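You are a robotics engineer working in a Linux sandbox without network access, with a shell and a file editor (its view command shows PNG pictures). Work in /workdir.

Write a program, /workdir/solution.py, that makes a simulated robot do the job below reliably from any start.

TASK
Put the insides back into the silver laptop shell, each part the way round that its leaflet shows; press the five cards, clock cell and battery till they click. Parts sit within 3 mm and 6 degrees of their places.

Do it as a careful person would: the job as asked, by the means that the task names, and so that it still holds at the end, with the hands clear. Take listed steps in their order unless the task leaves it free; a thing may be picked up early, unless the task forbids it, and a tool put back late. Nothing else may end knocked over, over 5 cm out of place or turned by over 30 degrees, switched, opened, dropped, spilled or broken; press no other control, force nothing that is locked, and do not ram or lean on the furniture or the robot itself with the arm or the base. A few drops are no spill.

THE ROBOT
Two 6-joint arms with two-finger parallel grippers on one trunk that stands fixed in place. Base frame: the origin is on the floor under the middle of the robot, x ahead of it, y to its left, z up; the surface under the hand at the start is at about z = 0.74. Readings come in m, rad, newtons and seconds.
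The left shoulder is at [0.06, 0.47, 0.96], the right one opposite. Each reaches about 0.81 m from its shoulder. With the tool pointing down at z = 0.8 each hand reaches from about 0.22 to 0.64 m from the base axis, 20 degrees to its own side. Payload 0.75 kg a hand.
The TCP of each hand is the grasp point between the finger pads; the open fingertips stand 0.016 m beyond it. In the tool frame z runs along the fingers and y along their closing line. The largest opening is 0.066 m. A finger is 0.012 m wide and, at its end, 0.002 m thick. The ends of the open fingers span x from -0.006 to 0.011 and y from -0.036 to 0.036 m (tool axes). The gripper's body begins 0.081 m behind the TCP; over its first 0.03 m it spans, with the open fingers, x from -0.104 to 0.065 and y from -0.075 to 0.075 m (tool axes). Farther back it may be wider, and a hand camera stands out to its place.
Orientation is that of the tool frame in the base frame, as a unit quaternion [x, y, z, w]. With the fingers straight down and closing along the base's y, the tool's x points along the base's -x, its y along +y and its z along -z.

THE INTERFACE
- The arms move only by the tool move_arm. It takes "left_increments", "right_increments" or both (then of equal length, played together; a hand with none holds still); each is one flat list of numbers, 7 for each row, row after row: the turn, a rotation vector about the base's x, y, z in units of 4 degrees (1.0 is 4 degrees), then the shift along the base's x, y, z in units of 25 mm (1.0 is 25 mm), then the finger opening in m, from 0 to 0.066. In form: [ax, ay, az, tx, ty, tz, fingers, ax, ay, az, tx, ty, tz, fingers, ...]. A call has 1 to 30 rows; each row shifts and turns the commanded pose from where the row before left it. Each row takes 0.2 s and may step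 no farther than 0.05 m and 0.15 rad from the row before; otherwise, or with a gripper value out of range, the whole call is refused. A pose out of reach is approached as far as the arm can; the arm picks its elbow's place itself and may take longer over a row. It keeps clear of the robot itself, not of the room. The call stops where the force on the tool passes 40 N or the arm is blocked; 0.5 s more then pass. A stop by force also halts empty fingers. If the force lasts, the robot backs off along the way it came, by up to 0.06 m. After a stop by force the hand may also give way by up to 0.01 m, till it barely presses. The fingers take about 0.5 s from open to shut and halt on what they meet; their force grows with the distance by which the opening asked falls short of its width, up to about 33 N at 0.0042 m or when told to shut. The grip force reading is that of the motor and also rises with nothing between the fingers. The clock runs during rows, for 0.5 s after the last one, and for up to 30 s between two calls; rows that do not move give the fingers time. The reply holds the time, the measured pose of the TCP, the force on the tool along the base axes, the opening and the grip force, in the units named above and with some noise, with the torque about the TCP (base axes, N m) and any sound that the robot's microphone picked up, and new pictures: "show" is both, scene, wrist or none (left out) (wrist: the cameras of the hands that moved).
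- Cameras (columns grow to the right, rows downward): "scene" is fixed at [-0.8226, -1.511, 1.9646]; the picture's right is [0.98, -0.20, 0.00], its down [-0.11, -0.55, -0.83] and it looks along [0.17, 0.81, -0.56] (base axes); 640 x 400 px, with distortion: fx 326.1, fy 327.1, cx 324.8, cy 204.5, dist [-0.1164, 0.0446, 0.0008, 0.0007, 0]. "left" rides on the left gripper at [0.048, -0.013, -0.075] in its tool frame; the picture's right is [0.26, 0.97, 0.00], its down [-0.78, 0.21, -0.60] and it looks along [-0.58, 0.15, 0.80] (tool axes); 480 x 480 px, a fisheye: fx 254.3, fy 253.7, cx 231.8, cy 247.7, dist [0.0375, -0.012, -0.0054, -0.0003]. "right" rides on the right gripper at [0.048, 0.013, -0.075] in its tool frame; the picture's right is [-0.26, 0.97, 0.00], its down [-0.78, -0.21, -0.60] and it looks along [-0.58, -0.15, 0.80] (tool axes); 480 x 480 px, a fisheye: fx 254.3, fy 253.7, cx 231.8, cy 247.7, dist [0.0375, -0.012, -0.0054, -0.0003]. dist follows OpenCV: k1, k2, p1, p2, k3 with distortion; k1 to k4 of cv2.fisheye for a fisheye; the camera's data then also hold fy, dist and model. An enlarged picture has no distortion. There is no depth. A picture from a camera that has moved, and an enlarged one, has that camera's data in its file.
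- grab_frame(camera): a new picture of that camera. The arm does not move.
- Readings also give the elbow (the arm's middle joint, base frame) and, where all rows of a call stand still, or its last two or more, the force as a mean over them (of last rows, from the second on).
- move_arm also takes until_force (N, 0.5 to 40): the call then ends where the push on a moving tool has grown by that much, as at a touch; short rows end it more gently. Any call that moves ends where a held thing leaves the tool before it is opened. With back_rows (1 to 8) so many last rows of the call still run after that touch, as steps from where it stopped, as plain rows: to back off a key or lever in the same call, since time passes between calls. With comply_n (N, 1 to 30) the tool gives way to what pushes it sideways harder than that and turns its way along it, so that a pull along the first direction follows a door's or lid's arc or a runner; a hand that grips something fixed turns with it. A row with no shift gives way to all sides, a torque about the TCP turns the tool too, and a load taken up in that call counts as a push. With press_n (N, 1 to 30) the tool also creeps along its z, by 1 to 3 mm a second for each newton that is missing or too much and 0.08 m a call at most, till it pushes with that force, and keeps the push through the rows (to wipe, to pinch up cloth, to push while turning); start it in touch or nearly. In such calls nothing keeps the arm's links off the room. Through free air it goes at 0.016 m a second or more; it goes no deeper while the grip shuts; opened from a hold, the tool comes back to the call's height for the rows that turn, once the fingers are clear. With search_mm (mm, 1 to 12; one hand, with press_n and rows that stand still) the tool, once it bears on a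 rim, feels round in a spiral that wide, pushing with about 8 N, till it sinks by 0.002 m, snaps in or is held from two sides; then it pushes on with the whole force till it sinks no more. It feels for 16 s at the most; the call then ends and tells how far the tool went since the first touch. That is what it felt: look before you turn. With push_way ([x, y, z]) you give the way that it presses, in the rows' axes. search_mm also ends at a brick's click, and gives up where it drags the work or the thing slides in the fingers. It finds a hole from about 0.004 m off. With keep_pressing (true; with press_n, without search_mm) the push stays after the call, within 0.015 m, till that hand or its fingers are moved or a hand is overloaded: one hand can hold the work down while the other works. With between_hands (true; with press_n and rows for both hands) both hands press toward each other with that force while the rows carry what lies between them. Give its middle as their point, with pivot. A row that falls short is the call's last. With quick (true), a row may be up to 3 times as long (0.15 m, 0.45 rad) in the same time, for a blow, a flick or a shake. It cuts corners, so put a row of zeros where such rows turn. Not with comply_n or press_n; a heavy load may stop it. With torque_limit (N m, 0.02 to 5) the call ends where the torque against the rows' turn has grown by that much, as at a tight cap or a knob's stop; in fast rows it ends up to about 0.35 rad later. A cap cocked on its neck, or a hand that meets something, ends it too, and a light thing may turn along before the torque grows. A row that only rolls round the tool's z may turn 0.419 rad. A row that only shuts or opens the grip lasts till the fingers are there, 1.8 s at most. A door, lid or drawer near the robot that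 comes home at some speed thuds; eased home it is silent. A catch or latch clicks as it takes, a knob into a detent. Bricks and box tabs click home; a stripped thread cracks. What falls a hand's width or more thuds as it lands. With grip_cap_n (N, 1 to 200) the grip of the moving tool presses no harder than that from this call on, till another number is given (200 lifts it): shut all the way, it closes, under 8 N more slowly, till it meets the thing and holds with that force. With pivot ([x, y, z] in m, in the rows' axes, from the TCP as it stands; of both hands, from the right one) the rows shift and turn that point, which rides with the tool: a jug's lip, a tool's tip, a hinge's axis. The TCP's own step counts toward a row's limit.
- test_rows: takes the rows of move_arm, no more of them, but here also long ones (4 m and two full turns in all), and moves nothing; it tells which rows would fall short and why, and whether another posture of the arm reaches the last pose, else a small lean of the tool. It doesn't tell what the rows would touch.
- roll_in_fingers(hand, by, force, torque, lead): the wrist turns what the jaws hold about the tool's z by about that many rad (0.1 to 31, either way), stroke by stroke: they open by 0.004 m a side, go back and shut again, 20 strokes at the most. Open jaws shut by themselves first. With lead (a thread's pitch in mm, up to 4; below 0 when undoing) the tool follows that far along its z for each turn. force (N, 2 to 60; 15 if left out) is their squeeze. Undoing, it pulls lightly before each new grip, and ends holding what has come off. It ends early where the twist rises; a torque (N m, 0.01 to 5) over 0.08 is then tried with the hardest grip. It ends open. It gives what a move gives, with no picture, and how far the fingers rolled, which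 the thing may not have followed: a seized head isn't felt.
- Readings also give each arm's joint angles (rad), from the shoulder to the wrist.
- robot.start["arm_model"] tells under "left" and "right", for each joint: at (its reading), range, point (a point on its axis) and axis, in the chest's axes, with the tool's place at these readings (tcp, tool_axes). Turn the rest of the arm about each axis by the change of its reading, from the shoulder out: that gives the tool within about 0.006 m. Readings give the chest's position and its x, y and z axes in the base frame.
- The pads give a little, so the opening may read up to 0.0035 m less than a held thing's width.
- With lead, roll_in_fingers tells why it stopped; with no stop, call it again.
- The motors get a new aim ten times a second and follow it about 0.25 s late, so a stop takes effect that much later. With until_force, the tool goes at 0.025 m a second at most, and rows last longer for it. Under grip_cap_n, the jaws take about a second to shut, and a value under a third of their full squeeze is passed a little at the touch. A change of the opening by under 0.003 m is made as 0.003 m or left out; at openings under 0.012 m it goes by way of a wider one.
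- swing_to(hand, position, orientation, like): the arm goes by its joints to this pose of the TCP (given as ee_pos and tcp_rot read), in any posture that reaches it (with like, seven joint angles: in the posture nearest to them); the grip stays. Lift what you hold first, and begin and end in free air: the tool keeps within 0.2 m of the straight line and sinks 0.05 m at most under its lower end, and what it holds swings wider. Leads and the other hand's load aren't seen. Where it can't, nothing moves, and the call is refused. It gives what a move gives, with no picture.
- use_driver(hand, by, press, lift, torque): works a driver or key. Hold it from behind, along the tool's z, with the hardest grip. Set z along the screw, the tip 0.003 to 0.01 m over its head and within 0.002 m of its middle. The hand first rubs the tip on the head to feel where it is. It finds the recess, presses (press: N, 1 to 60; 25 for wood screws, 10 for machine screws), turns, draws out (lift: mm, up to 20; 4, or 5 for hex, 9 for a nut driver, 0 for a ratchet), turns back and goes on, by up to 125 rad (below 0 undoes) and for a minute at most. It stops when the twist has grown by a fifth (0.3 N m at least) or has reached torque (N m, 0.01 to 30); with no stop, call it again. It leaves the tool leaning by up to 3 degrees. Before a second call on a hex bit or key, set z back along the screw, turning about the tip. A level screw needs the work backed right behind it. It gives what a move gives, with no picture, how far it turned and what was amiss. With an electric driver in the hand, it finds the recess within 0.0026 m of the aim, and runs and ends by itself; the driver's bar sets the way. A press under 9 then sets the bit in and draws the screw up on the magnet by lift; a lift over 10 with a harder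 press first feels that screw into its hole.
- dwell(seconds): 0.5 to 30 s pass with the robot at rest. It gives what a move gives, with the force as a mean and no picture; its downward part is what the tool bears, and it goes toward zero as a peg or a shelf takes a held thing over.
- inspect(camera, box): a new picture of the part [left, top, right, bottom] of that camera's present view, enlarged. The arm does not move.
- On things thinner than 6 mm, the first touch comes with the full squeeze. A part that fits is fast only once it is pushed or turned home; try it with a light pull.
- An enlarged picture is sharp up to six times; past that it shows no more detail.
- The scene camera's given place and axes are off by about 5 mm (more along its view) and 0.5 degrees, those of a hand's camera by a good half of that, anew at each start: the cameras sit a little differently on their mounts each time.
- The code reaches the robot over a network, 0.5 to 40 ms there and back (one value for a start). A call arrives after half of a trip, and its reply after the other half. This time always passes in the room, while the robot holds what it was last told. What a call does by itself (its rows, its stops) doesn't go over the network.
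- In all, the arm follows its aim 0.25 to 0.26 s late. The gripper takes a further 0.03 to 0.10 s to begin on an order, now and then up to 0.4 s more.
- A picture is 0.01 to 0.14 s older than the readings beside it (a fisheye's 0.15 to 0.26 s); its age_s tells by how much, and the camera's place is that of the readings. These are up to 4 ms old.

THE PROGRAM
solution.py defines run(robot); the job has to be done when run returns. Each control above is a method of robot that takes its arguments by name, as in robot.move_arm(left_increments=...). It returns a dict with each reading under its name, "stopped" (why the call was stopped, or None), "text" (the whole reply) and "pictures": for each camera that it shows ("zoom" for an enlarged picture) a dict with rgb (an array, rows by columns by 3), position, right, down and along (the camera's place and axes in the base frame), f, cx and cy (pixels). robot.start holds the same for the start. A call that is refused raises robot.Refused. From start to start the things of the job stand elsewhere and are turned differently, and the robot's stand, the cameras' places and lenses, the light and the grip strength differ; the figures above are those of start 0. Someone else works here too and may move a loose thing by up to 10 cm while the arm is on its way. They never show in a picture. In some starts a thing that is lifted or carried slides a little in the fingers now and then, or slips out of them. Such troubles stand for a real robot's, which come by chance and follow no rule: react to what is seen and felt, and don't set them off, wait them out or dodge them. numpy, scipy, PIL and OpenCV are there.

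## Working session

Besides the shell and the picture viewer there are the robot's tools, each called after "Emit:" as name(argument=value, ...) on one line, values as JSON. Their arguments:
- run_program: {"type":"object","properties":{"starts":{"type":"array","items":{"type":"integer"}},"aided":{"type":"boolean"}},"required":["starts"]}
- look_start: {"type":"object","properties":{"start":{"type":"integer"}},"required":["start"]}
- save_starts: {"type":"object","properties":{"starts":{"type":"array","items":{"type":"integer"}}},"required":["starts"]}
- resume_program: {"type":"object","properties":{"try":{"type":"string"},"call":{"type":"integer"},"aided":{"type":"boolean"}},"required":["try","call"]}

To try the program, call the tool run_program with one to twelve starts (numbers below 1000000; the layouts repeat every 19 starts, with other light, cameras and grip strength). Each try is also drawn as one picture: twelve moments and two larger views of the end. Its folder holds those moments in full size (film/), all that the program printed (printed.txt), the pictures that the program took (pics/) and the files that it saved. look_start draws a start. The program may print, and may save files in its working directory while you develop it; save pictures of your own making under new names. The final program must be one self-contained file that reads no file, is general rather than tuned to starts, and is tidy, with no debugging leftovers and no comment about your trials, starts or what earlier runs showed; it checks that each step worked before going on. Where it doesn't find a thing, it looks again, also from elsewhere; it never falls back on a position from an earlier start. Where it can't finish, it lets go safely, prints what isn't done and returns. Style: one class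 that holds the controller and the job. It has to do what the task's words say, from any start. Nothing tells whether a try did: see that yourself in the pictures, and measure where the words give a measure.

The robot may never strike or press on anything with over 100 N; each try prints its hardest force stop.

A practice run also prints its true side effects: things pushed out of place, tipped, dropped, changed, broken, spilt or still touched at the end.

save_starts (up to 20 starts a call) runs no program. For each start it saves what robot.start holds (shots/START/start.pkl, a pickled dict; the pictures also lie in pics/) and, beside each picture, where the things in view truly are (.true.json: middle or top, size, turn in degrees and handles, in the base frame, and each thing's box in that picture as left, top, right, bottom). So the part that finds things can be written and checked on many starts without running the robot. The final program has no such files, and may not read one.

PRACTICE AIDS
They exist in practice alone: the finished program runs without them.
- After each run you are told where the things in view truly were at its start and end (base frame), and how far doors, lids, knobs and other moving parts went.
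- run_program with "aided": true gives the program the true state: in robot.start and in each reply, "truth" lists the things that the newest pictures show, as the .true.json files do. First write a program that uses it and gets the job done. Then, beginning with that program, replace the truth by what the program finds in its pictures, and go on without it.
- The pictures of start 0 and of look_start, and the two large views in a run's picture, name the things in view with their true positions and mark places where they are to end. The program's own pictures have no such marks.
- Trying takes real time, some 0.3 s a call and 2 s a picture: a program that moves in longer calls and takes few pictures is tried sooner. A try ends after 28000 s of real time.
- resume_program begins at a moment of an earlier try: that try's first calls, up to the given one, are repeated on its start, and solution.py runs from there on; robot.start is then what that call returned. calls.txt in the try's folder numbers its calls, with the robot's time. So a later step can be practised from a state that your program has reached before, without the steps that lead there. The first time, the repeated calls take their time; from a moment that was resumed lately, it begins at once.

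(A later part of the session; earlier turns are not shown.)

```bash
cd /workdir && cat src/c_vision.py src/m_motion.py
```

```text
# Seeing. A view is an undistorted picture with its camera's pose; its fourth channel tells what is not hidden.

def project(view, points):
    local = apply(inverse(view.camera), points)
    return local[..., :2] / np.maximum(local[..., 2:], 1e-4) * view.focal + view.centre


def sample(image, pixels):
    pixels = np.clip(pixels, -9, 9999).astype(np.float32)
    return cv2.remap(image, pixels[..., 0], pixels[..., 1], cv2.INTER_LINEAR)


def tones(rgb):
    return np.log(np.asarray(rgb, np.float32) + 14)


def level(solid, z):
    return np.c_[solid.outline, np.full(len(solid.outline), z)]


def corners(solids):
    return np.vstack([level(solid, z) for solid in solids for z in (solid.low, solid.high)])


def daylight(image, before):
    """How far the tones of the mat lie from its own colour; `before` where too little of it shows."""
    red, green, blue = np.moveaxis(image[::3, ::3, :3], 2, 0)
    mat = (blue - red > .25) & (green - red > .12) & (green > 4.3)
    return np.median(image[::3, ::3, :3][mat], 0) - tones(COLOURS['mat']) if mat.mean() > .15 else before


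def make_view(picture, camera, light):
    image = np.dstack([tones(picture['rgb']), np.ones(picture['rgb'].shape[:2], np.float32)])
    return SimpleNamespace(image=image, camera=camera, focal=picture['f'], centre=np.array([picture['cx'], picture['cy']]),
                           light=daylight(image, light))


def hide(view, bodies):
    """The view with convex bodies, given by their corners, marked as hiding what lies behind them."""
    mask = np.ones(view.image.shape[:2], np.uint8)
    for body in bodies:
        depth = apply(inverse(view.camera), body)[:, 2:] - .015
        ahead = depth[:, 0] > 0
        if ahead.any():
            cuts = body[ahead, None] + (body[~ahead] - body[ahead, None]) * depth[ahead, None] / (depth[ahead, None] - depth[~ahead])
            outline = project(view, np.vstack([body[ahead], cuts.reshape(-1, 3)]))
            cv2.fillConvexPoly(mask, cv2.convexHull(np.int32(np.clip(outline, -3e4, 3e4))), 0)
    image = view.image.copy()
    image[..., 3] *= mask
    return SimpleNamespace(**{**vars(view), 'image': image})


def cast(eye, points):
    """Where the rays from the eye through the points meet the plane z = 0."""
    return eye[:2] + (points[..., :2] - eye[:2]) * eye[2] / np.maximum(eye[2] - points[..., 2:], 1e-3)


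def paint(solids, eye, origin, size, step):
    """The face seen at each cell of the plane z = 0: 2 i + 1 on top of solid i, 2 i + 2 on its side, else 0."""
    faces = np.zeros(np.ceil(size[::-1] / step).astype(int) + 1, np.int16)
    levels = sorted({z for solid in solids for z in (solid.low, solid.high)})

    def fill(points, face):
        outline = np.rint((cast(eye, points) - origin) / step * 8).astype(np.int32)
        cv2.fillConvexPoly(faces, cv2.convexHull(outline), face, shift=3)

    for below, above in zip(levels[:1] + levels, levels):
        for index, solid in enumerate(solids):
            if solid.low <= below < above <= solid.high:
                fill(np.vstack([level(solid, below), level(solid, above)]), 2 * index + 2)
        for index, solid in enumerate(solids):
            if solid.high == above:
                fill(level(solid, above), 2 * index + 1)
    return faces


def edges(solids):
    """Start, end and solid of all level edges, and whether each is an upper one."""
    rings = [(index, level(solid, z), z == solid.high) for index, solid in enumerate(solids) for z in dict.fromkeys((solid.high, solid.low))]
    return (np.vstack([ring for _, ring, _ in rings]), np.vstack([np.roll(ring, -1, 0) for _, ring, _ in rings]),
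            np.concatenate([[index] * len(ring) for index, ring, _ in rings]),
            np.concatenate([[upper] * len(ring) for _, ring, upper in rings]))


PROFILE = 4


def match_edges(solids, place, view, step, reach):
    """For points on the visible edges: how well the picture agrees at each shift across the edge, in steps."""
    start, end, owner, upper = edges(solids)
    length = norm(end - start)
    ends = np.cumsum(length)
    at = np.arange(step, ends[-1], np.clip(ends[-1] / 1200, 2 * step, 7 * step))
    edge = np.searchsorted(ends, at)
    share = 1 - (ends[edge] - at) / length[edge]
    points = start[edge] + (end - start)[edge] * share[:, None]
    normals = np.cross(unit(end - start), UP)[edge]
    eye = apply(inverse(place), view.camera[:3, 3])
    keep = sample(view.image[..., 3], project(view, apply(place, points))[None])[0] > .99
    keep &= (upper[edge] | (((eye - points) * normals).sum(1) > 0)) & (norm(eye - points) < 2.5 * (eye[2] - points[:, 2]))
    if keep.sum() < 8:
        return None
    edge, share, points, normals = edge[keep], share[keep], points[keep], normals[keep]
    spots = cast(eye, points)
    origin = spots.min(0) - (PROFILE + 3) * step
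    faces = paint(solids, eye, origin, np.ptp(spots, axis=0) + (2 * PROFILE + 6) * step, step / 3)
    fine = np.arange(-3 * PROFILE - 3, 3 * PROFILE + 4)
    cells = np.rint((spots - origin)[:, None] * 3 / step + fine[:, None] * normals[:, None, :2]).astype(int)
    faces = faces[cells[..., 1], cells[..., 0]]
    keep = (faces[:, 3 * PROFILE + 1] - 1) // 2 == owner[edge]
    if keep.sum() < 8:
        return None
    edge, share, points, normals, spots, faces = (values[keep] for values in (edge, share, points, normals, spots, faces))

    pixel = np.median(norm(eye - points)) / view.focal
    image = cv2.GaussianBlur(view.image, (0, 0), max(.5, .7 * step / pixel))
    shifts = np.arange(-reach - PROFILE, reach + PROFILE + 1)
    line = np.c_[spots, np.zeros(len(spots))][:, None] + shifts[:, None] * normals[:, None] * step
    real = np.mean([sample(image, project(view, apply(place, line + np.cross(normals, UP)[:, None] * step * side)))
                    for side in (-1, 0, 1)], 0)
    palette = tones([(0, 0, 0)] + [np.multiply(COLOURS[solid.colour], shade) for solid in solids for shade in (1, .45)])
    drawn = palette[faces]
    tops = faces[:, 3:-3:3] % 2 == 1
    drawn += np.median((real[:, reach:-reach, :3] - drawn[:, 3:-3:3])[tops], 0) if tops.any() else 0
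    mirrors = np.array([False] + [solid.colour == 'metal' for solid in solids for _ in SIDES])[faces]
    sheen = palette[faces] + (np.median(real[:, :reach + 2, :3].mean(2), 1)[:, None] - palette[faces].mean(2))[..., None]
    drawn = np.where(mirrors[..., None], sheen, drawn)
    drawn = np.where(((faces == 0) | mirrors & (faces % 2 == 0))[..., None], real[:, -3:, :3].mean(1)[:, None], drawn)
    drawn = gaussian_filter1d(drawn, 2.6, axis=1)[:, 3:-3:3]

    taper = np.hanning(2 * PROFILE + 2)[1:-1]
    expected = np.diff(drawn, axis=1)
    found = sliding_window_view(np.diff(real[..., :3], axis=1), 2 * PROFILE, axis=1)
    contrast = np.einsum('ntc,ntc,t->n', expected, expected, taper)[:, None]
    energy = np.einsum('nkct,nkct,t->nk', found, found, taper)
    scores = np.einsum('ntc,nkct,t->nk', expected, found, taper) / np.sqrt((contrast + 1e-6) * (energy + .03 * contrast + 4e-4))
    clear = sliding_window_view(real[..., 3], 2 * PROFILE + 1, axis=1)[..., 1:-1].min(2) > .95
    keep = clear[:, reach] & (contrast[:, 0] > np.where(mirrors.any(1), .003, .012))
    depth = eye[2] - points[:, 2:]
    pull = (normals + UP * ((points - eye) * normals).sum(1)[:, None] / depth) * eye[2] / depth / step
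    return SimpleNamespace(scores=(scores * clear)[keep], rows=np.c_[pull, np.cross(points, pull)][keep], owner=owner[edge][keep],
                           edge=edge[keep], share=share[keep], points=points[keep]) if keep.sum() >= 8 else None


def pick_peaks(scores, expected, spread):
    """The best shift near the expected one in each row of scores, and its score."""
    reach, rows = scores.shape[1] // 2, np.arange(len(scores))
    before, middle, after = scores[:, :-2], scores[:, 1:-1], scores[:, 2:]
    shifts = np.arange(1 - reach, reach) + np.clip((after - before) / np.maximum(4 * middle - 2 * before - 2 * after, 1e-6), -.5, .5)
    peaks = np.where((middle >= before) & (middle > after), np.maximum(middle, 0), 0)
    best = np.argmax(peaks ** 3 / (1 + ((shifts - expected[:, None]) / spread) ** 2), 1)
    return shifts[rows, best], peaks[rows, best]


def best_slide(scores, rows, doubt):
    """The shift and turn in the plane, out of a lattice of them, that brings the most edges into agreement."""
    reach = scores.shape[1] // 2
    span = np.minimum(reach / np.maximum(np.percentile(np.abs(rows), 90, axis=0), 1e-9), 2.5 * doubt)
    lattice = np.mgrid[-1:1:13j, -1:1:13j, 0:1, 0:1, 0:1, -1:1:9j].reshape(6, -1).T * span
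    shifts = np.clip(np.rint(lattice @ rows.T).astype(int), -reach - 1, reach + 1)
    gains = np.pad(np.maximum(scores, 0) ** 3, ((0, 0), (1, 1)))
    return lattice[np.argmax(gains[np.arange(len(rows)), shifts + reach + 1].sum(1) - np.square(lattice / doubt).sum(1) / 2)]


def fit(solids, guess, views, doubt, error=4 * MM):
    """Fits a shape's pose to its edges in the views. `doubt` is the guess's spread along and about its own axes."""
    finest = max(.2 * MM, min(1.25 * apply(inverse(guess), view.camera[:3, 3])[2] / view.focal for view in views))
    coarsest = max(error / 8, finest)
    steps = np.geomspace(coarsest, finest, int(np.log(coarsest / finest) / np.log(2.2) + 1.9))
    place, prior = guess, np.diag(1 / np.square(doubt))
    for stage, step in enumerate([coarsest, *steps[1:], finest]):
        matches = [match for view in views for match in [match_edges(solids, place, view, step, 6 if stage else 10)] if match]
        if not matches:
            return SimpleNamespace(pose=guess, quality=0, count=0, information=np.zeros((6, 6)))
        scores, rows, owner = (np.concatenate([getattr(match, key) for match in matches]) for key in ('scores', 'rows', 'owner'))
        back = difference(inverse(place) @ guess, np.eye(4))
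        change = np.zeros(6) if stage else best_slide(scores, rows, np.array(doubt))
        for spread in (3, 3, 2, 2, 1.5, 1, .8, .8):
            shifts, peaks = pick_peaks(scores, rows @ change, spread)
            weights = np.clip(2 * peaks - .7, 0, 1) / (1 + ((shifts - rows @ change) / spread) ** 2) ** 2 / (2 + len(rows) / 100)
            information = rows.T * weights @ rows
            change = np.linalg.solve(information + prior, rows.T * weights @ shifts + prior @ back)
        place = place @ nudged(np.eye(4), change)
    agrees = (peaks > .55) & (np.abs(shifts - rows @ change) < 1.8)
    weights = 1 / np.sqrt(np.bincount(owner)[owner] + 4)
    return SimpleNamespace(pose=place, quality=agrees @ weights / weights.sum(), count=agrees.sum(), information=information)


def refit(solids, guess, views, doubt, error=4 * MM):
    """A fit that, as long as it comes out poor, is begun anew from beside the guess."""
    best = fit(solids, guess, views, doubt, error)
    score = 1.2 * best.quality * best.count
    for x, y in ((1, 0), (-1, 0), (0, 1), (0, -1)):
        if best.quality < .75:
            again = fit(solids, guess @ flat(.7 * error * x, .7 * error * y, 0), views, doubt, error / 2)
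            if again.quality * again.count > score:
                best, score = again, again.quality * again.count
    return best


def doubts(kind, shift, height, tilt, yaw):
    """The spread of a guess. The round cell shows no turn, and a plate on edge shows little of its height and tilt."""
    if 'upright' in kind:
        shift, height, tilt = shift + .002, height / 5, tilt / 5
    return [shift, shift, height, tilt, tilt, .001 if kind == 'cell' else yaw]


def handedness(view, place):
    """How much more a hinge looks like the right one than like the left one, in standard deviations."""
    x, y = MM * np.array(np.meshgrid(np.arange(-15, 16), np.arange(-17, 18)))
    image = hide(view, [apply(place, corners([solid])) for solid in SHAPES['hinge'][1:]]).image
    image = cv2.GaussianBlur(image, (0, 0), .4 * MM * view.focal / norm(view.camera[:3, 3] - place[:3, 3]))
    image = sample(image, project(view, apply(place, np.dstack([x, y, 0 * x + .002]))))
    seen = cv2.erode(np.float32(image[..., 3] > .99), np.ones((3, 3)))
    fine, coarse = (cv2.GaussianBlur(image[..., 1] * seen, (0, 0), size) / (cv2.GaussianBlur(seen, (0, 0), size) + 1e-6)
                    for size in (.7, 2.5))
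    pattern = np.vstack([-MOTTLING[::-1, ::-1], np.zeros((7, 15)), MOTTLING]) * seen[1::2, 1::2]
    return (np.tanh((fine - coarse) / .015)[1::2, 1::2] * pattern).sum() / (np.linalg.norm(pattern) + 1e-6)


SHINY = ('silver', 'steel', 'metal', 'chrome', 'brass', 'black', 'soot')
HUES = np.float32([[1 / 3, 1, 0], [1 / 3, -1, -1], [1 / 3, 0, 1]])


def survey(view, centre, half, step):
    """The view on a level square round a point: how much each cell is like each colour, the light taken from the mat."""
    line = np.arange(-half, half, step)
    image = cv2.GaussianBlur(view.image, (0, 0), max(.3, .4 * step * view.focal / norm(view.camera[:3, 3] - centre)))
    image = sample(image, project(view, centre + np.dstack([*np.meshgrid(line, line), np.zeros((len(line), len(line)))])))
    seen = image[..., 3] > .99
    features = (image[..., :3] - view.light) @ HUES
    likeness = {}
    for name, colour in COLOURS.items():
        hue = tones(colour) @ HUES
        apart = (features - hue) / np.float32([.3 if name in SHINY else .22, *(.06 + .12 * norm(hue[1:])) * np.array([1, 1.3])])
        likeness[name] = seen / (1 + np.square(apart).sum(2) / 5) ** 2
    likeness[''] = np.maximum(likeness['mat'], likeness['pink'])
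    return SimpleNamespace(likeness=likeness, seen=seen, origin=centre - (half, half, 0), step=step)


@cache
def stencils(kind, step):
    """For each turn of a shape and each of its colours: plus where the colour should be, minus round about."""
    solids = SHAPES[kind]
    radius = norm(corners(solids)[:, :2]).max()
    cells = 2 * int(radius / step + 4.5) + 1
    middle = (4 * cells - 1) / 2
    faces = paint(solids, UP * 99, np.full(2, -middle * step / 4), np.full(2, cells * step), step / 4)[:4 * cells, :4 * cells]
    names = np.array([''] + [solid.colour for solid in solids for _ in SIDES])[faces]
    around = cv2.dilate(np.uint8(faces > 0), np.ones((25, 25))) > 0
    areas = {name: around & (names == name) for name in sorted(set(names.flat)) if (names == name).sum() > 16 * 14}
    shares = np.sqrt([area.sum() for area in areas.values()])
    weights = np.dstack([area / area.sum() - .7 * (around & ~area) / (around & ~area).sum() for area in areas.values()])
    weights = 16 * weights.astype(np.float32)
    yaws = np.linspace(0, 360, 4 * int(radius / step * .7 + 1), endpoint=False) if kind != 'cell' else [0.]
    turned = [cv2.warpAffine(weights, cv2.getRotationMatrix2D((middle, middle), -yaw, 1), weights.shape[:2]) for yaw in yaws]
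    turned = [cv2.split(cv2.resize(stencil, (cells, cells), interpolation=cv2.INTER_AREA)) for stencil in turned]
    return list(areas), shares / shares.sum(), np.radians(yaws), turned


def search(kind, plan, count=2):
    """The places in a survey that look most like a kind of thing, as (score, x, y, yaw)."""
    radius = norm(corners(SHAPES[kind])[:, :2]).max()
    shrink = max(1, int(np.sqrt(radius * .7 * MM) / 2.2 / plan.step + .5))
    step = plan.step * shrink
    names, shares, yaws, turned = stencils(kind, round(step, 5))
    size = len(plan.likeness['']) // shrink
    layers = [np.pad(cv2.resize(plan.likeness[name][:size * shrink, :size * shrink], (size, size), interpolation=cv2.INTER_AREA),
                     len(turned[0][0]) // 2) for name in names]
    scores = np.array([sum(share * np.log(.08 + np.maximum(cv2.matchTemplate(layer, stencil, cv2.TM_CCORR), 0))
                           for layer, stencil, share in zip(layers, stencil_set, shares)) for stencil_set in turned])
    best, found = np.exp(scores.max(0)), []
    for _ in range(count):
        row, column = np.unravel_index(best.argmax(), best.shape)
        found.append((best[row, column], *(plan.origin[:2] + np.array([column, row]) * step + (step - plan.step) / 2),
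                      yaws[scores[:, row, column].argmax()]))
        cv2.circle(best, (int(column), int(row)), int(radius / step * .7), -1, -1)
    return found


WIDEST = .066
TABLE = .74
TIP = pose((.003, 0, .0165))
LENS = {'left': np.array([.045, -.013, -.0915]), 'right': np.array([.045, .013, -.0915])}
LANDMARKS = MM * np.array([(-115, 80, 8), (110, 85, 8), (-115, -25, 8), (135, -90, 8), (55, -80, 8), (45, 45, 8), (-80, -95, 8)])
POSTURES = (0, 5), (0, -20), (0, 42), (70, 18), (140, -8), (-70, 30), (-140, -8), (0, 30), (35, 42)
ERROR_SPREAD = np.r_[np.tile([.02, .01, .01, .04, .04, .04, .003, .003, .003, .006, .006, .006], 2), .1, .1, .001, .0002, .0002, .2]
SWEEP = (.29, .13), (.48, .11), (.67, .11), (.67, .32), (.48, .32), (.29, .32), (.29, .53), (.48, .53), (.67, .53)
# Points of the gripper that have to keep before the face of the robot's stand, or above its top and the arms' bases on it.
BULK = MM * np.array([*product((-105, 55), (-20, 20), (-110, -134, -158)), *product((-24, 21), (-65, 65), (-35, -78, -121))])
STAND, STAND_TOP, BASE_TOP = .181, .845, .891
PARKED = {hand: pose((.3, SHOULDER[hand][1], .93), tool_axes(0)) for hand in HANDS}


class LaptopAssembler:
    """Puts the parts back into the laptop. A step that does not work out raises a RuntimeError and is tried anew."""

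    def __init__(self, robot):
        self.robot = robot
        self.reading = robot.start
        self.troubles = RuntimeError, ValueError, cv2.error, robot.Refused
        self.offsets = {hand: np.zeros(6) for hand in HANDS}
        self.mount = {hand: np.eye(4) for hand in HANDS}
        self.optics = {hand: (picture['f'], (picture['cx'], picture['cy']), self.lens(hand, picture))
                       for hand in HANDS for picture in [robot.start['pictures'][hand]]}
        self.table = TABLE
        self.shell = SimpleNamespace(kind='shell', solids=SHAPES['shell'], pose=None)
        self.parts = []
        for kind, base, x, y, z, yaw in STEPS:
            base = next(thing for thing in (self.shell, *self.parts) if thing.kind == base)
            self.parts.append(SimpleNamespace(kind=kind, solids=SHAPES[kind], pose=None, base=base, placed=False, clicked=False,
                                              trouble='its turn did not come', lying=None,
                                              home=flat(x * MM, y * MM, z * MM, yaw * DEG)))
        self.clutter = []
        self.mat = None
        self.barred = []
        self.clicks = 0
        self.held = {hand: None for hand in HANDS}
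        self.light = {hand: 0 for hand in HANDS}
        self.blur = {hand: 5 * MM for hand in HANDS}
        self.opening = {hand: WIDEST for hand in HANDS}
        self.aim = {hand: self.joints(hand) + slack(hand, self.joints(hand))[0] for hand in HANDS}

    # Moving. All poses are those of the point between the fingertips.

    def joints(self, hand):
        rough = np.array(self.reading[hand + '_joint angles'])[[0, 1, 3, 4, 5, 6]] * MIRROR[hand]
        tool = pose(self.reading[hand + '_ee_pos'], Rotation.from_quat(self.reading[hand + '_tcp_rot']).as_matrix())
        fine = backward(hand, tool, rough)
        return fine if np.abs(fine - rough).max() < .03 else rough

    def tip(self, hand):
        return forward(hand, self.joints(hand) + self.offsets[hand])[0] @ TIP

    def solve(self, hand, tip, near=None):
        return backward(hand, tip @ inverse(TIP), near) - self.offsets[hand]

    def line(self, hand, goals, pace, start=None, near=None):
        """Joint angles along straight lines through the goals, one set for each row."""
        start, path = (self.tip(hand), [self.joints(hand)]) if start is None else (start, [near])
        for goal in goals:
            step = difference(goal, start)
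            count = int(max(norm(step[:3]) / pace, norm(step[3:]) / min(.11, 10 * pace))) + 1
            for share in np.arange(1, count + 1) / count:
                path.append(self.solve(hand, nudged(start, step * share), path[-1]))
                if np.isnan(path[-1]).any():
                    raise RuntimeError('out of reach')
            start = goal
        return path[1:]

    def play(self, hand, path, push=None, opening=None, wait=0, free=True, **options):
        """Follows joint angles, aiming ahead by the joints' sag and friction and by the force to push with."""
        if opening is not None:
            self.opening[hand] = float(np.clip(opening, 0, WIDEST))
        start = before = self.joints(hand)
        sense, aims = np.zeros(6), []
        for q, force in zip(path, np.broadcast_to(np.zeros(3) if push is None else push, (len(path), 3))):
            sense = np.clip(sense + (q - before) / .0007, -1, 1)
            sag, band = slack(hand, q)
            aims.append(q + sag + band * sense + force @ forward(hand, q)[1][:3] / STIFFNESS)
            before = q
        stopped = self.send(hand, aims + [aims[-1] if aims else self.aim[hand]] * wait, options)
        q = self.joints(hand)
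        sag, band = slack(hand, q)
        if free and not stopped:
            slid = (q - start) * sense > .0015
            lead = self.aim[hand] - q - sag
            self.aim[hand] = self.aim[hand] + .7 * (np.where(slid, band * sense, np.clip(lead, -band, band)) - lead)
        return stopped

    def send(self, hand, aims, options):
        rows, before = [], forward(hand, self.aim[hand])[0]
        for aim in aims:
            after = forward(hand, aim)[0]
            step = difference(after, before)
            count = int(max(norm(step[:3]) / .048, norm(step[3:]) / .145)) + 1
            rows += [[*step[3:] / count / (4 * DEG), *step[:3] / count / .025, self.opening[hand]]] * count
            before = after
        for first in range(0, len(rows), 30):
            increments = [float(value) for row in rows[first:first + 30] for value in row]
            self.reading = self.robot.move_arm(**{hand + '_increments': increments}, **options)
            self.clicks += any(sound in self.reading['text'] for sound in ('snap', 'click'))
            if self.reading['stopped']:
                self.aim[hand] = self.joints(hand)
                if self.held[hand] and 'left the tool' in self.reading['stopped']:
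                    self.lose(hand)
                return self.reading['stopped']
        self.aim[hand] = aims[-1]

    def move(self, hand, *goals, pace=.02, **options):
        return self.play(hand, self.line(hand, goals, pace), **options)

    def steering(self, hand, goal):
        """What the held part, or else the fingertips, lack to a goal in x, y, z and turn, and the joint steps for each of these.
        The shoulder does the upright part, and the wrist, which has the least friction, the rest."""
        place = self.tip(hand) @ self.held[hand].place if self.held[hand] else self.tip(hand)
        tool, jacobian = forward(hand, self.joints(hand) + self.offsets[hand])
        jacobian[:3] += np.cross(jacobian[3:].T, (place - tool)[:3, 3]).T
        steps, rows = np.eye(6)[:, [1, 3, 4, 5]], [0, 1, 2, 5]
        return difference(goal, place)[rows], steps @ np.linalg.inv((jacobian @ steps)[rows])

    def bearing(self, hand):
        """The upward force that the shoulder feels, its own friction included."""
        force = np.array(self.reading.get(hand + '_mean force', self.reading[hand + '_ft_force']))
        lever = apply(self.tip(hand), (0, 0, -HAND)) - SHOULDER[hand]
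        return force[2] - lever[2] * (force[:2] @ lever[:2]) / (lever[:2] @ lever[:2])

    def hover(self, hand, tip):
        """Comes down slowly to a pose; gives the bearing beyond which the hand can be taken to touch something."""
        self.move(hand, tip, pace=.004, wait=2)
        heavy = self.held[hand] and HANDLING[self.held[hand].part.kind].squeeze > 50
        return np.clip(self.bearing(hand), 0 if heavy else 2.2, 4) + 2.5

    def lower(self, hand, goal, stop, rim, touch):
        """Lets the hand down to a height over a goal, or till it touches, and gives the height reached.
        It is lined up with the goal by the time that it passes the height of a rim."""
        patience = 5
        for _ in range(40):
            miss, steps = self.steering(hand, goal)
            height = -miss[2]
            if height < stop + .4 * MM or self.bearing(hand) > touch:
                break
            sink = min(height - stop, max(1.1 * MM, (height - (rim if height > rim - 1.5 * MM else max(stop, 0))) / 2))
            if height < rim - 1.5 * MM and self.held[hand]:
                miss *= 0
            elif patience and rim < height < rim + 2.5 * MM and norm(miss[:2]) + .02 * abs(miss[3]) > .45 * MM:
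                sink, patience = 0, patience - 1
            self.send(hand, [self.aim[hand] + steps @ (miss * (.7, .7, 0, .7) - (0, 0, sink, 0))] * 3, {})
            if "robot's body" in self.reading['text']:
                self.barred.append(self.tip(hand))
                raise RuntimeError('the arm would meet the robot')
        return height

    def hop(self, hand, goal, rise):
        """Lifts the hand a little and leaves it ready to come down toward a goal."""
        miss, steps = self.steering(hand, goal)
        aim = self.aim[hand] + steps @ (miss * (1, 1, 0, 1) + (0, 0, rise, 0))
        over = aim + steps[:, 2] * 1.5 * MM - 2 * slack(hand, self.joints(hand))[1] * (0, 1, 0, 0, 0, 0)
        self.send(hand, [over, over, (over + aim) / 2, aim, aim, aim], {})

    def allowed(self, hand, tips, margin=.02):
        """Whether the arm reaches poses with its gripper clear of the table and of the robot's own stand."""
        x, y, z = np.moveaxis(apply(tips, BULK), -1, 0)
        free = np.all((x > STAND) | (z > np.where(np.abs(y - SHOULDER[hand][1]) < .06, BASE_TOP, STAND_TOP)), -1)
        for tip in self.barred:
            free &= (norm((tips - tip)[..., :3, 3]) > .04) | (norm(norm((tips - tip)[..., :3, :3])) > .3)
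        lowest = (tips[..., 2, :3] @ BODY.T).min(-1) + tips[..., 2, 3]
        return free & (lowest > self.table + .022) & (leeway(self.solve(hand, tips)) > margin)

    def ceiling(self, points, reach):
        """A height that is safely above all that lies within reach of some points."""
        tops = [apply(thing.pose, corners(thing.solids))[:, 2].max() for thing in self.things(*self.clutter)
                if norm(points[..., :2] - thing.pose[:2, 3]).min() < reach]
        top = max(tops, default=self.table)
        return top + np.clip(.6 * (top - self.table), .018, .035)

    def raised(self, hand, tip, height):
        """A pose with the hand and its load above a height, drawn in as far as the arm's reach needs."""
        hold = self.held[hand]
        lowest = apply(tip, np.vstack([gripper(self.opening[hand]), *([apply(hold.place, corners(hold.part.solids))] if hold else [])]))
        inward = unit((SHOULDER[hand] - tip[:3, 3]) * (1, 1, 0))
        for back in np.arange(0, .15, .005):
            goal = shifted(tip, UP * max(0, height - lowest[:, 2].min()) + inward * back)
            if leeway(self.solve(hand, goal)) > -.01:
                return goal
        return tip

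    def arc(self, hand, start, goal, first, height):
        """Joint angles along a straight line above a height, with the wrist turning the way that its joints allow."""
        last = self.solve(hand, goal)
        if np.isnan(last).any():
            raise RuntimeError('out of reach')
        count = int(max(norm(goal[:3, 3] - start[:3, 3]) / .035, np.abs(last - first).max() / .12)) + 1
        path = []
        for share in np.arange(1, count + 1) / count:
            q = first + share * (last - first)
            axes = forward(hand, q + self.offsets[hand])[0][:3, :3]
            straight = self.solve(hand, self.raised(hand, pose(start[:3, 3] + share * (goal - start)[:3, 3], axes), height), q)
            path.append(straight if leeway(straight) > -.01 else q)
        return path

    def travel(self, hand, goal, **options):
        """Takes a hand to a pose, above everything on the table and with the other hand out of the way."""
        other = HANDS[hand == 'left']
        if norm(self.tip(other)[:2, 3] - goal[:2, 3]) < .36 and norm(self.tip(other)[:3, 3] - PARKED[other][:3, 3]) > .05:
            self.travel(other, PARKED[other])
        start = self.tip(hand)
        step = difference(goal, start)
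        if norm(step[:2]) < .012 and norm(step[3:]) < .15:
            return self.move(hand, goal, **options)
        hold = self.held[hand]
        reach = .12 + (norm(corners(hold.part.solids)).max() if hold else .08)
        height = max(self.table + (.042 if hold else .075), self.ceiling(np.linspace(start[:2, 3], goal[:2, 3], 20), reach))
        first, last = (self.raised(hand, tip, height) for tip in (start, goal))
        path = self.line(hand, [first, first], .015) if first[2, 3] > start[2, 3] else []
        path += self.arc(hand, first, last, path[-1] if path else self.joints(hand), height)
        path += self.line(hand, [last, goal], .015, last, path[-1]) if last[2, 3] > goal[2, 3] else []
        if self.play(hand, path, **options):
            raise RuntimeError('the %s arm was stopped on its way' % hand)
```

```bash
cd /workdir && cat src/n_look.py src/o_find.py src/p_plan.py
```

```text
    # Looking.

    def lens(self, hand, picture):
        """The pose of a picture's camera relative to the fingertips, before calibration."""
        axes = np.transpose([picture['right'], picture['down'], picture['along']])
        return pose(LENS[hand], forward(hand, self.joints(hand))[0][:3, :3].T @ axes)

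    def snapshot(self, hand, point, size):
        """An enlarged view round a point from where the hand is now."""
        (focal, centre, lens), tip = self.optics[hand], self.tip(hand)
        ray = apply(inverse(tip @ self.mount[hand] @ lens), point)
        half = np.clip(focal * np.arctan(size / 2 / norm(ray)), 45, 200)
        middle = centre + unit(ray[:2]) * focal * np.arctan2(norm(ray[:2]), ray[2])
        middle = np.clip(middle, half, 480 - half)
        picture = self.robot.inspect(camera=hand, box=[int(edge) for edge in (*(middle - half), *(middle + half))])['pictures']['zoom']
        joints, given = self.joints(hand), self.lens(hand, picture)
        view = make_view(picture, tip @ self.mount[hand] @ given, self.light[hand])
        vars(view).update(hand=hand, joints=joints, given=given, point=point, size=size)
        self.light[hand] = view.light
        return hide(view, fingers(tip, self.reading[hand + '_finger_gap'], self.blur[hand]))

    def look(self, point, size, hands=HANDS, distance=.12, wish=None, tilt=.15):
        """Moves a hand's camera over a point and takes a view. `wish` is a heading, from straight out, and a lean."""
        options, floor = [], max(self.table + .058, self.ceiling(point, .16) - .015)
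        for hand in hands:
            outward = np.arctan2(*(point - SHOULDER[hand])[1::-1])
            wished = tool_axes(outward + wish[0] * DEG, wish[1] * DEG) if wish else None
            for heading in outward + np.radians([0, 35, -35, 70, -70, 105, -105, 140, -140]):
                for lean in np.radians([-20, -8, 5, 18, 30, 42]):
                    axes = tool_axes(heading, lean)
                    ray = axes @ (-np.sin(tilt), 0, np.cos(tilt))
                    tip = point - axes @ LENS[hand] - ray * max(distance, size * .9)
                    tip = pose(tip + ray / ray[2] * max(0, floor - tip[2]), axes)
                    if self.allowed(hand, tip, .05):
                        travel = norm(self.solve(hand, tip) - self.joints(hand))
                        options.append((norm(turn_vector(axes @ wished.T)) if wish else np.arccos(-ray[2]) + .1 * travel, hand, tip))
        if not options:
            raise RuntimeError('no place to look from')
        _, hand, tip = min(options, key=lambda option: option[0])
        self.travel(hand, tip, wait=3, opening=WIDEST)
        return self.snapshot(hand, point, size)

    def find_shell(self, hand):
        """A first view of the whole shell, and the shell's pose in it."""
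        for x, y in ((.39, .04), (.45, -.1), (.45, .18), (.3, 0)):
            point = np.array([x, y, self.table + .006])
            view = self.look(point, .42, [hand], tilt=.1)
            fits = [fit(SHAPES['shell'], flat(x, y, self.table, yaw + half), [view], [.02] * 3 + [.06] * 3, .025)
                    for _, x, y, yaw in search('shell', survey(view, point, .33, .003), 3) for half in (0, np.pi)]
            best = max(fits, key=lambda found: found.quality * found.count)
            if best.quality > .65 and best.count > 120:
                return view, best
        raise RuntimeError('the shell was not found')

    def calibrate(self):
        """Finds the shell, the joints' offsets and the cameras' mounts from views of the shell in many postures."""
        sightings, errors = [], np.zeros(30)
        for hand in HANDS:
            sightings.append(self.find_shell(hand))
            origin = self.shell.pose if hand != HANDS[0] else flat(*sightings[0][1].pose[:2, 3], TABLE, yaw_of(sightings[0][1].pose))
            errors = self.adjust(sightings, errors * (np.arange(30) < 24), origin)
            marks = apply(self.shell.pose, LANDMARKS)
            marks = marks[np.argsort(norm(marks - SHOULDER[hand]))]
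            for mark, wish in zip(marks[[1, 0, 2, 3, 0, 1, 0, 4, 2]], POSTURES):
                view = self.look(mark, .16, [hand], wish=wish)
                found = fit(SHAPES['shell'], self.shell.pose, [view], [.005] * 3 + [.02] * 3, 3 * MM + 2.5 * self.blur[hand])
                if found.quality > .65 and found.count > 80:
                    sightings.append((view, found))
                    errors = self.adjust(sightings, errors, origin)
                    self.blur[hand] = max(.5 * MM, .65 * self.blur[hand])
            if self.blur[hand] > .6 * MM:
                raise RuntimeError('the %s arm could not be calibrated' % hand)

    def adjust(self, sightings, errors, origin):
        """Solves for both arms' joint offsets and camera mounts and for the shell's shift from `origin`."""
        measured = []
        for view, found in sightings:
            camera = inverse(found.pose) @ view.camera
            focus = pose(camera[:3, 3] - camera[:3, 2] * camera[2, 3] / camera[2, 2])
            lever = np.eye(6)
            lever[:3, 3:] = np.cross(focus[:3, 3], np.eye(3))
            spread = lever @ np.linalg.inv(found.information + np.eye(6)) @ lever.T + np.diag([.3 * MM] * 3 + [.0015] * 3) ** 2
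            measured.append((view, inverse(camera) @ focus, inverse(focus), np.linalg.inv(np.linalg.cholesky(spread))))

        def unpack(values, hand):
            first, place = 12 * HANDS.index(hand), pose(LENS[hand])
            return values[first:first + 6], nudged(place, values[first + 6:first + 12]) @ inverse(place)

        def misses(values):
            arms, shell = {hand: unpack(values, hand) for hand in HANDS}, inverse(nudged(origin, values[24:]))
            return np.concatenate([values / ERROR_SPREAD] + [
                weight @ difference(back @ shell @ forward(view.hand, view.joints + arms[view.hand][0])[0] @ TIP
                                    @ arms[view.hand][1] @ view.given @ focus, np.eye(4))
                for view, focus, back, weight in measured])

        errors = least_squares(misses, errors, loss='soft_l1', f_scale=2, x_scale=.001, ftol=1e-4).x
        for hand in HANDS:
            self.offsets[hand], self.mount[hand] = unpack(errors, hand)
        self.shell.pose = nudged(origin, errors[24:])
        self.table = self.shell.pose[2, 3]
        return errors

    # Finding the parts.

    def things(self, *without):
        """Everything that is known to lie on the table."""
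        without = [*without, *(hold.part for hold in self.held.values() if hold)]
        return [thing for thing in (self.shell, *self.parts, *self.clutter)
                if thing.pose is not None and all(thing is not other for other in without)]

    def assembly(self, base, without=None):
        """A thing and all the parts that it holds."""
        return [base] + join(self.assembly(part, without) for part in self.parts
                             if part.base is base and part.placed and part is not without)

    def masked(self, views, part, *others):
        """The views without what stands higher than a part, and without the brackets that could be taken for its edges."""
        top = self.middle(part)[2] + MM
        bodies = [apply(thing.pose, corners([solid])) for thing in self.things(part, *others, *self.clutter)
                  for solid in thing.solids[thing.kind in ('shell', 'board'):]
                  if thing.pose[2, 3] + solid.high > top or thing is self.shell and solid.colour == part.solids[0].colour]
        return [hide(view, bodies) for view in views]

    def recognise(self, kind, guess, views, error, method=fit):
        """The best fit of a kind of part near a guess, whichever way round it lies."""
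        doubt = doubts(kind, error, .004, .1 if kind == 'pipe' else .03, .1)
        length, width, _ = np.ptp(corners(SHAPES[kind]), axis=0)
        turns = 1 if kind in EQUAL_TURNS or 'upright' in kind else 4 if abs(length - width) < .0045 else 2
        fits = [method(SHAPES[kind], guess @ flat(0, 0, 0, 2 * np.pi * k / turns), views, doubt, error) for k in range(turns)]
        return max(fits, key=lambda found: found.quality + .02 * (found is fits[0]))

    def spot(self, part, views):
        """Seeks a part in wide views, passing over the places where other parts are known to be."""
        candidates = [(*candidate, view) for view in views for candidate in search(part.kind, view.plan)]
        others = [other for other in self.things(part) if other.kind == part.kind or other.kind in THIN and part.kind in THIN]
        tried, best = [other.pose[:2, 3] for other in others], None
        for score, x, y, yaw, view in sorted(candidates, key=lambda candidate: -candidate[0]):
            if score < .33 or best and score < best.score or len(tried) > len(others) + 5:
                break
            if any(norm(spot - (x, y)) < .02 for spot in tried) or cv2.pointPolygonTest(self.mat, (x, y), True) < -.06:
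                continue
            tried.append(np.array([x, y]))
            point, eye = np.array([x, y, view.point[2]]), view.camera[:3, 3]
            near = sorted((other for other in views if np.abs(project(other, point) - 240).max() < 220),
                          key=lambda other: unit(point - other.camera[:3, 3])[2])[:3]
            under = self.surface(point, part)
            for z in (under, self.table + PEDESTAL) if part.kind in THIN and under > self.table else (under,):
                middle = eye + (point - eye) * (eye[2] - z - part.solids[0].high) / (eye[2] - point[2])
                found = self.recognise(part.kind, flat(*middle[:2], z, yaw), near, .005)
                found.score = score * min(1, found.quality / .75)
                if found.quality > .45 and (not best or (found.score, found.quality) > (best.score, best.quality)):
                    best = found
        if best and best.score > (.5 if part.kind == 'cell' else .36):
            part.pose = best.pose
            return True
        return False

    def surface(self, point, *without):
        """The height of whatever lies under a point."""
        heights = self.table + np.arange(0, .03, .001)
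        free = clearance(np.array([[(*point[:2], z)] for z in heights]), self.things(*without)) > 0
        return heights[np.argmax(free)]

    def overview(self, x, y):
        view = self.look(np.array([x, y, self.table + .008]), .38, [HANDS[int(y < 0)]], distance=.3, tilt=0)
        view.plan = survey(view, view.point, .19, .001)
        return view

    def sweep(self):
        """Looks over the whole table and finds the parts that are not in their places."""
        views = [self.overview(x, y * side) for side in SIDES for x, y in SWEEP]
        self.chart(views)
        loose = [(part, part.pose) for part in self.parts if not part.placed and not part.lying]
        for part, _ in loose:
            part.pose = None
        for part, before in sorted(loose, key=lambda pair: -self.span(pair[0])):
            if not self.spot(part, views):
                part.pose = before

    def chart(self, views):
        """Finds the mat, the pink pads and the leaflet."""
        step, origin = .004, np.array([.1, -.8])
        shares, total = np.zeros((2, 400, 400)), np.full((400, 400), 1e-9)
        for view in views:
            plan = survey(view, np.array([.9, 0, self.table]), .8, step)
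            ground = np.dstack([*np.meshgrid(*(origin[:, None] + np.arange(400) * step)), np.full((400, 400), self.table)])
            weight = plan.seen * unit(ground - view.camera[:3, 3])[..., 2] ** 16
            shares += weight * [plan.likeness['mat'], plan.likeness['pink']]
            total += weight

        def patches(mask, size):
            mask = cv2.morphologyEx(np.uint8(mask), cv2.MORPH_OPEN, np.ones((size, size)))
            outlines = cv2.findContours(mask, cv2.RETR_EXTERNAL, cv2.CHAIN_APPROX_SIMPLE)[0]
            return [origin + outline[:, 0] * step for outline in outlines if cv2.contourArea(outline) > 200]

        def thing(kind, outline, slabs):
            outline = cv2.convexHull(np.float32(outline))[:, 0] / MM
            solids = join(prism(outline + (back, 0), 0, high, 'white') for back, high in slabs)
            return SimpleNamespace(kind=kind, solids=solids, pose=flat(0, 0, self.table))

        mat, pink = shares / total > .35
        self.mat = cv2.convexHull(np.float32(np.vstack(patches(mat, 7))))
        inside = cv2.fillConvexPoly(np.zeros((400, 400), np.uint8), np.int32((self.mat - origin) / step), 1) > 0
        pink = cv2.morphologyEx(np.uint8(pink & inside), cv2.MORPH_CLOSE, np.ones((5, 5))) > 0
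        high = PEDESTAL / MM if all(part.placed for part in self.parts if part.kind in THIN) else 5.5
        self.clutter = [thing('pad', cv2.boxPoints(cv2.minAreaRect(np.float32(outline))), [(0, high)]) for outline in patches(pink, 3)]
        self.clutter += [thing('leaflet', outline, [(.3 * high - 12, high) for high in range(40, 360, 40)])
                         for outline in patches(inside & ~mat & ~pink & (total > 1e-6), 17) if outline[:, 0].min() > .6]

    # Planning.

    def strain(self, hand, tips, blind=False):
        """How awkward poses are for an arm and for its camera; infinite where it cannot take them."""
        above = flat(0, 0, .03) @ tips
        spare = np.minimum(leeway(self.solve(hand, tips)), leeway(self.solve(hand, above)) + .05)
        slant = np.arccos(tips[..., 2, :3] @ unit(LENS[hand]))
        cost = .08 / np.maximum(spare, .01) + np.square(np.maximum(0, slant / DEG - 40) / 15)
        return np.where((spare > .05) & (blind | (slant < 63 * DEG)) & self.allowed(hand, tips), cost, np.inf)

    def crowding(self, part, place, options):
        """The cost of each grip on a part at a place, from the room that the fingers have there."""
        room = clearance(apply(place, options.points), self.things(part))
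        return np.where(room > .1 * MM, .8 * MM / (np.maximum(room, 0) + .5 * MM), np.inf)

    def strains(self, places, options):
        """The strain by place, hand and grip."""
        return np.stack([self.strain(hand, places[..., None, :, :] @ options.tips, options.rough) for hand in HANDS], -2)

    def efforts(self, part, place, options):
        return self.strains(place, options) + self.crowding(part, place, options)

    def free_places(self, part):
        """Poses where a part could be put down for a while, on the mat or on the shell's floor."""
        spots = [(x, y, 0) for x in np.arange(-.45, .46, .03) for y in np.arange(-.33, .34, .03) if abs(x) > .2 or abs(y) > .14]
        spots += [(x, y, .004) for x in np.arange(-.16, .17, .02) for y in np.arange(-.093, .1, .0155)]
        spots = [spot for spot in spots for x, y, _ in [apply(self.shell.pose, spot)]
                 if .245 < x < .68 and cv2.pointPolygonTest(self.mat, (x, y), True) > .045]
        places = self.shell.pose @ np.array([flat(*spot, yaw * DEG) for spot in spots for yaw in range(0, 360, 30)])
        points = apply(places, footprint(part.solids, max(.008, norm(corners(part.solids)).max() / 5))) - UP * .02
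        fittings = SimpleNamespace(solids=self.shell.solids[1:], pose=self.shell.pose)
        free = clearance(points, [fittings, *self.things(part, self.shell)]) > .007
        return places[free & ((np.repeat(np.array(spots)[:, 2], 12) > 0) | (clearance(points, [self.shell]) > .007))]

    def tow_path(self, part, place):
        return np.array([nudged(part.pose, difference(place, part.pose) * share) for share in (.15, .4, .7, 1)])

    def tow_places(self, part):
        """Poses that a part can be dragged to in a straight line."""
        paths = np.array([self.tow_path(part, nudged(part.pose, (x, y, 0, 0, 0, yaw * DEG))) for x in np.arange(-.14, .03, .02)
                          for y in np.arange(-.24, .25, .03) for yaw in range(-60, 61, 15)])
        points = apply(paths, footprint(part.solids, .02)) - UP * .02
        return paths[clearance(points, self.things(part)).min(1) > .006, -1]

    def route(self, part, options, taking, away=None):
        """The cheapest next leg of a part's way: a hand, a grip, and the place to put it down at (None for its own).
        With `away` it is only to be put aside, far from that point."""
        rough, homes = options.rough[0], [part.home @ flat(0, 0, 0, yaw * DEG) for yaw in EQUAL_TURNS.get(part.kind, [0])]
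        aside, towed, detour = rough or away is not None, rough and part.kind in TOWING, 6 if part.kind in THIN else 3
        costs = taking + np.array([self.efforts(part, part.base.pose @ home, options) for home in homes]) + (np.inf if aside else 0)
        turned, hand, grip = np.unravel_index(costs.argmin(), costs.shape)
        best = SimpleNamespace(cost=costs.min(), hand=HANDS[hand], grip=grip, relay=None, home=homes[turned])
        places = [] if best.cost < detour + 2 else self.tow_places(part) if towed else self.free_places(part)
        if away is not None:
            places = places[(norm(places[:, :3, 3] - away) > .27) & (places[:, 2, 3] < self.table + .002)]
        if len(places):
            later = grips(part.kind)
            giving = np.min([self.efforts(part, part.base.pose @ home, later) for home in homes], 0)
            giving = np.minimum(giving, 8 if aside and np.isfinite(giving).any() else np.inf) + later.costs
            hopes = np.concatenate([(self.strains(some, options) + taking).min((1, 2)) + (self.strains(some, later) + giving).min((1, 2))
                                    for some in np.array_split(places, len(places) // 40 + 1)])
            for count, index in enumerate(np.argsort(hopes)[:300]):
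                if hopes[index] + detour >= best.cost or count > 20 and best.relay is not None:
                    break
                place = places[index]
                costs = taking + self.efforts(part, shifted(place, UP * 1.5 * MM * (part.kind in THIN)), options)
                cost = costs.min() + (self.efforts(part, place, later) + giving).min() + detour
                if cost < best.cost:
                    hand, grip = np.unravel_index(costs.argmin(), costs.shape)
                    best = SimpleNamespace(cost=cost, hand=HANDS[hand], grip=grip, relay=place)
        best.tip, best.width, best.rough, best.towed = options.tips[best.grip], options.widths[best.grip], rough, towed
        return best

    def plan(self, part, away=None):
        """How to take a part and where to, if at all. One that cannot be pinched well is first brought nearer with a rough grip."""
        for rough in (False, True):
            options = grips(part.kind, rough)
            taking = self.efforts(part, part.pose, options) + options.costs
            keep = np.flatnonzero(np.isfinite(taking).any(0))
            if len(keep):
                options = SimpleNamespace(**{key: values[keep] for key, values in vars(options).items()})
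                leg = self.route(part, options, taking[:, keep], away)
                if np.isfinite(leg.cost):
                    return leg
```

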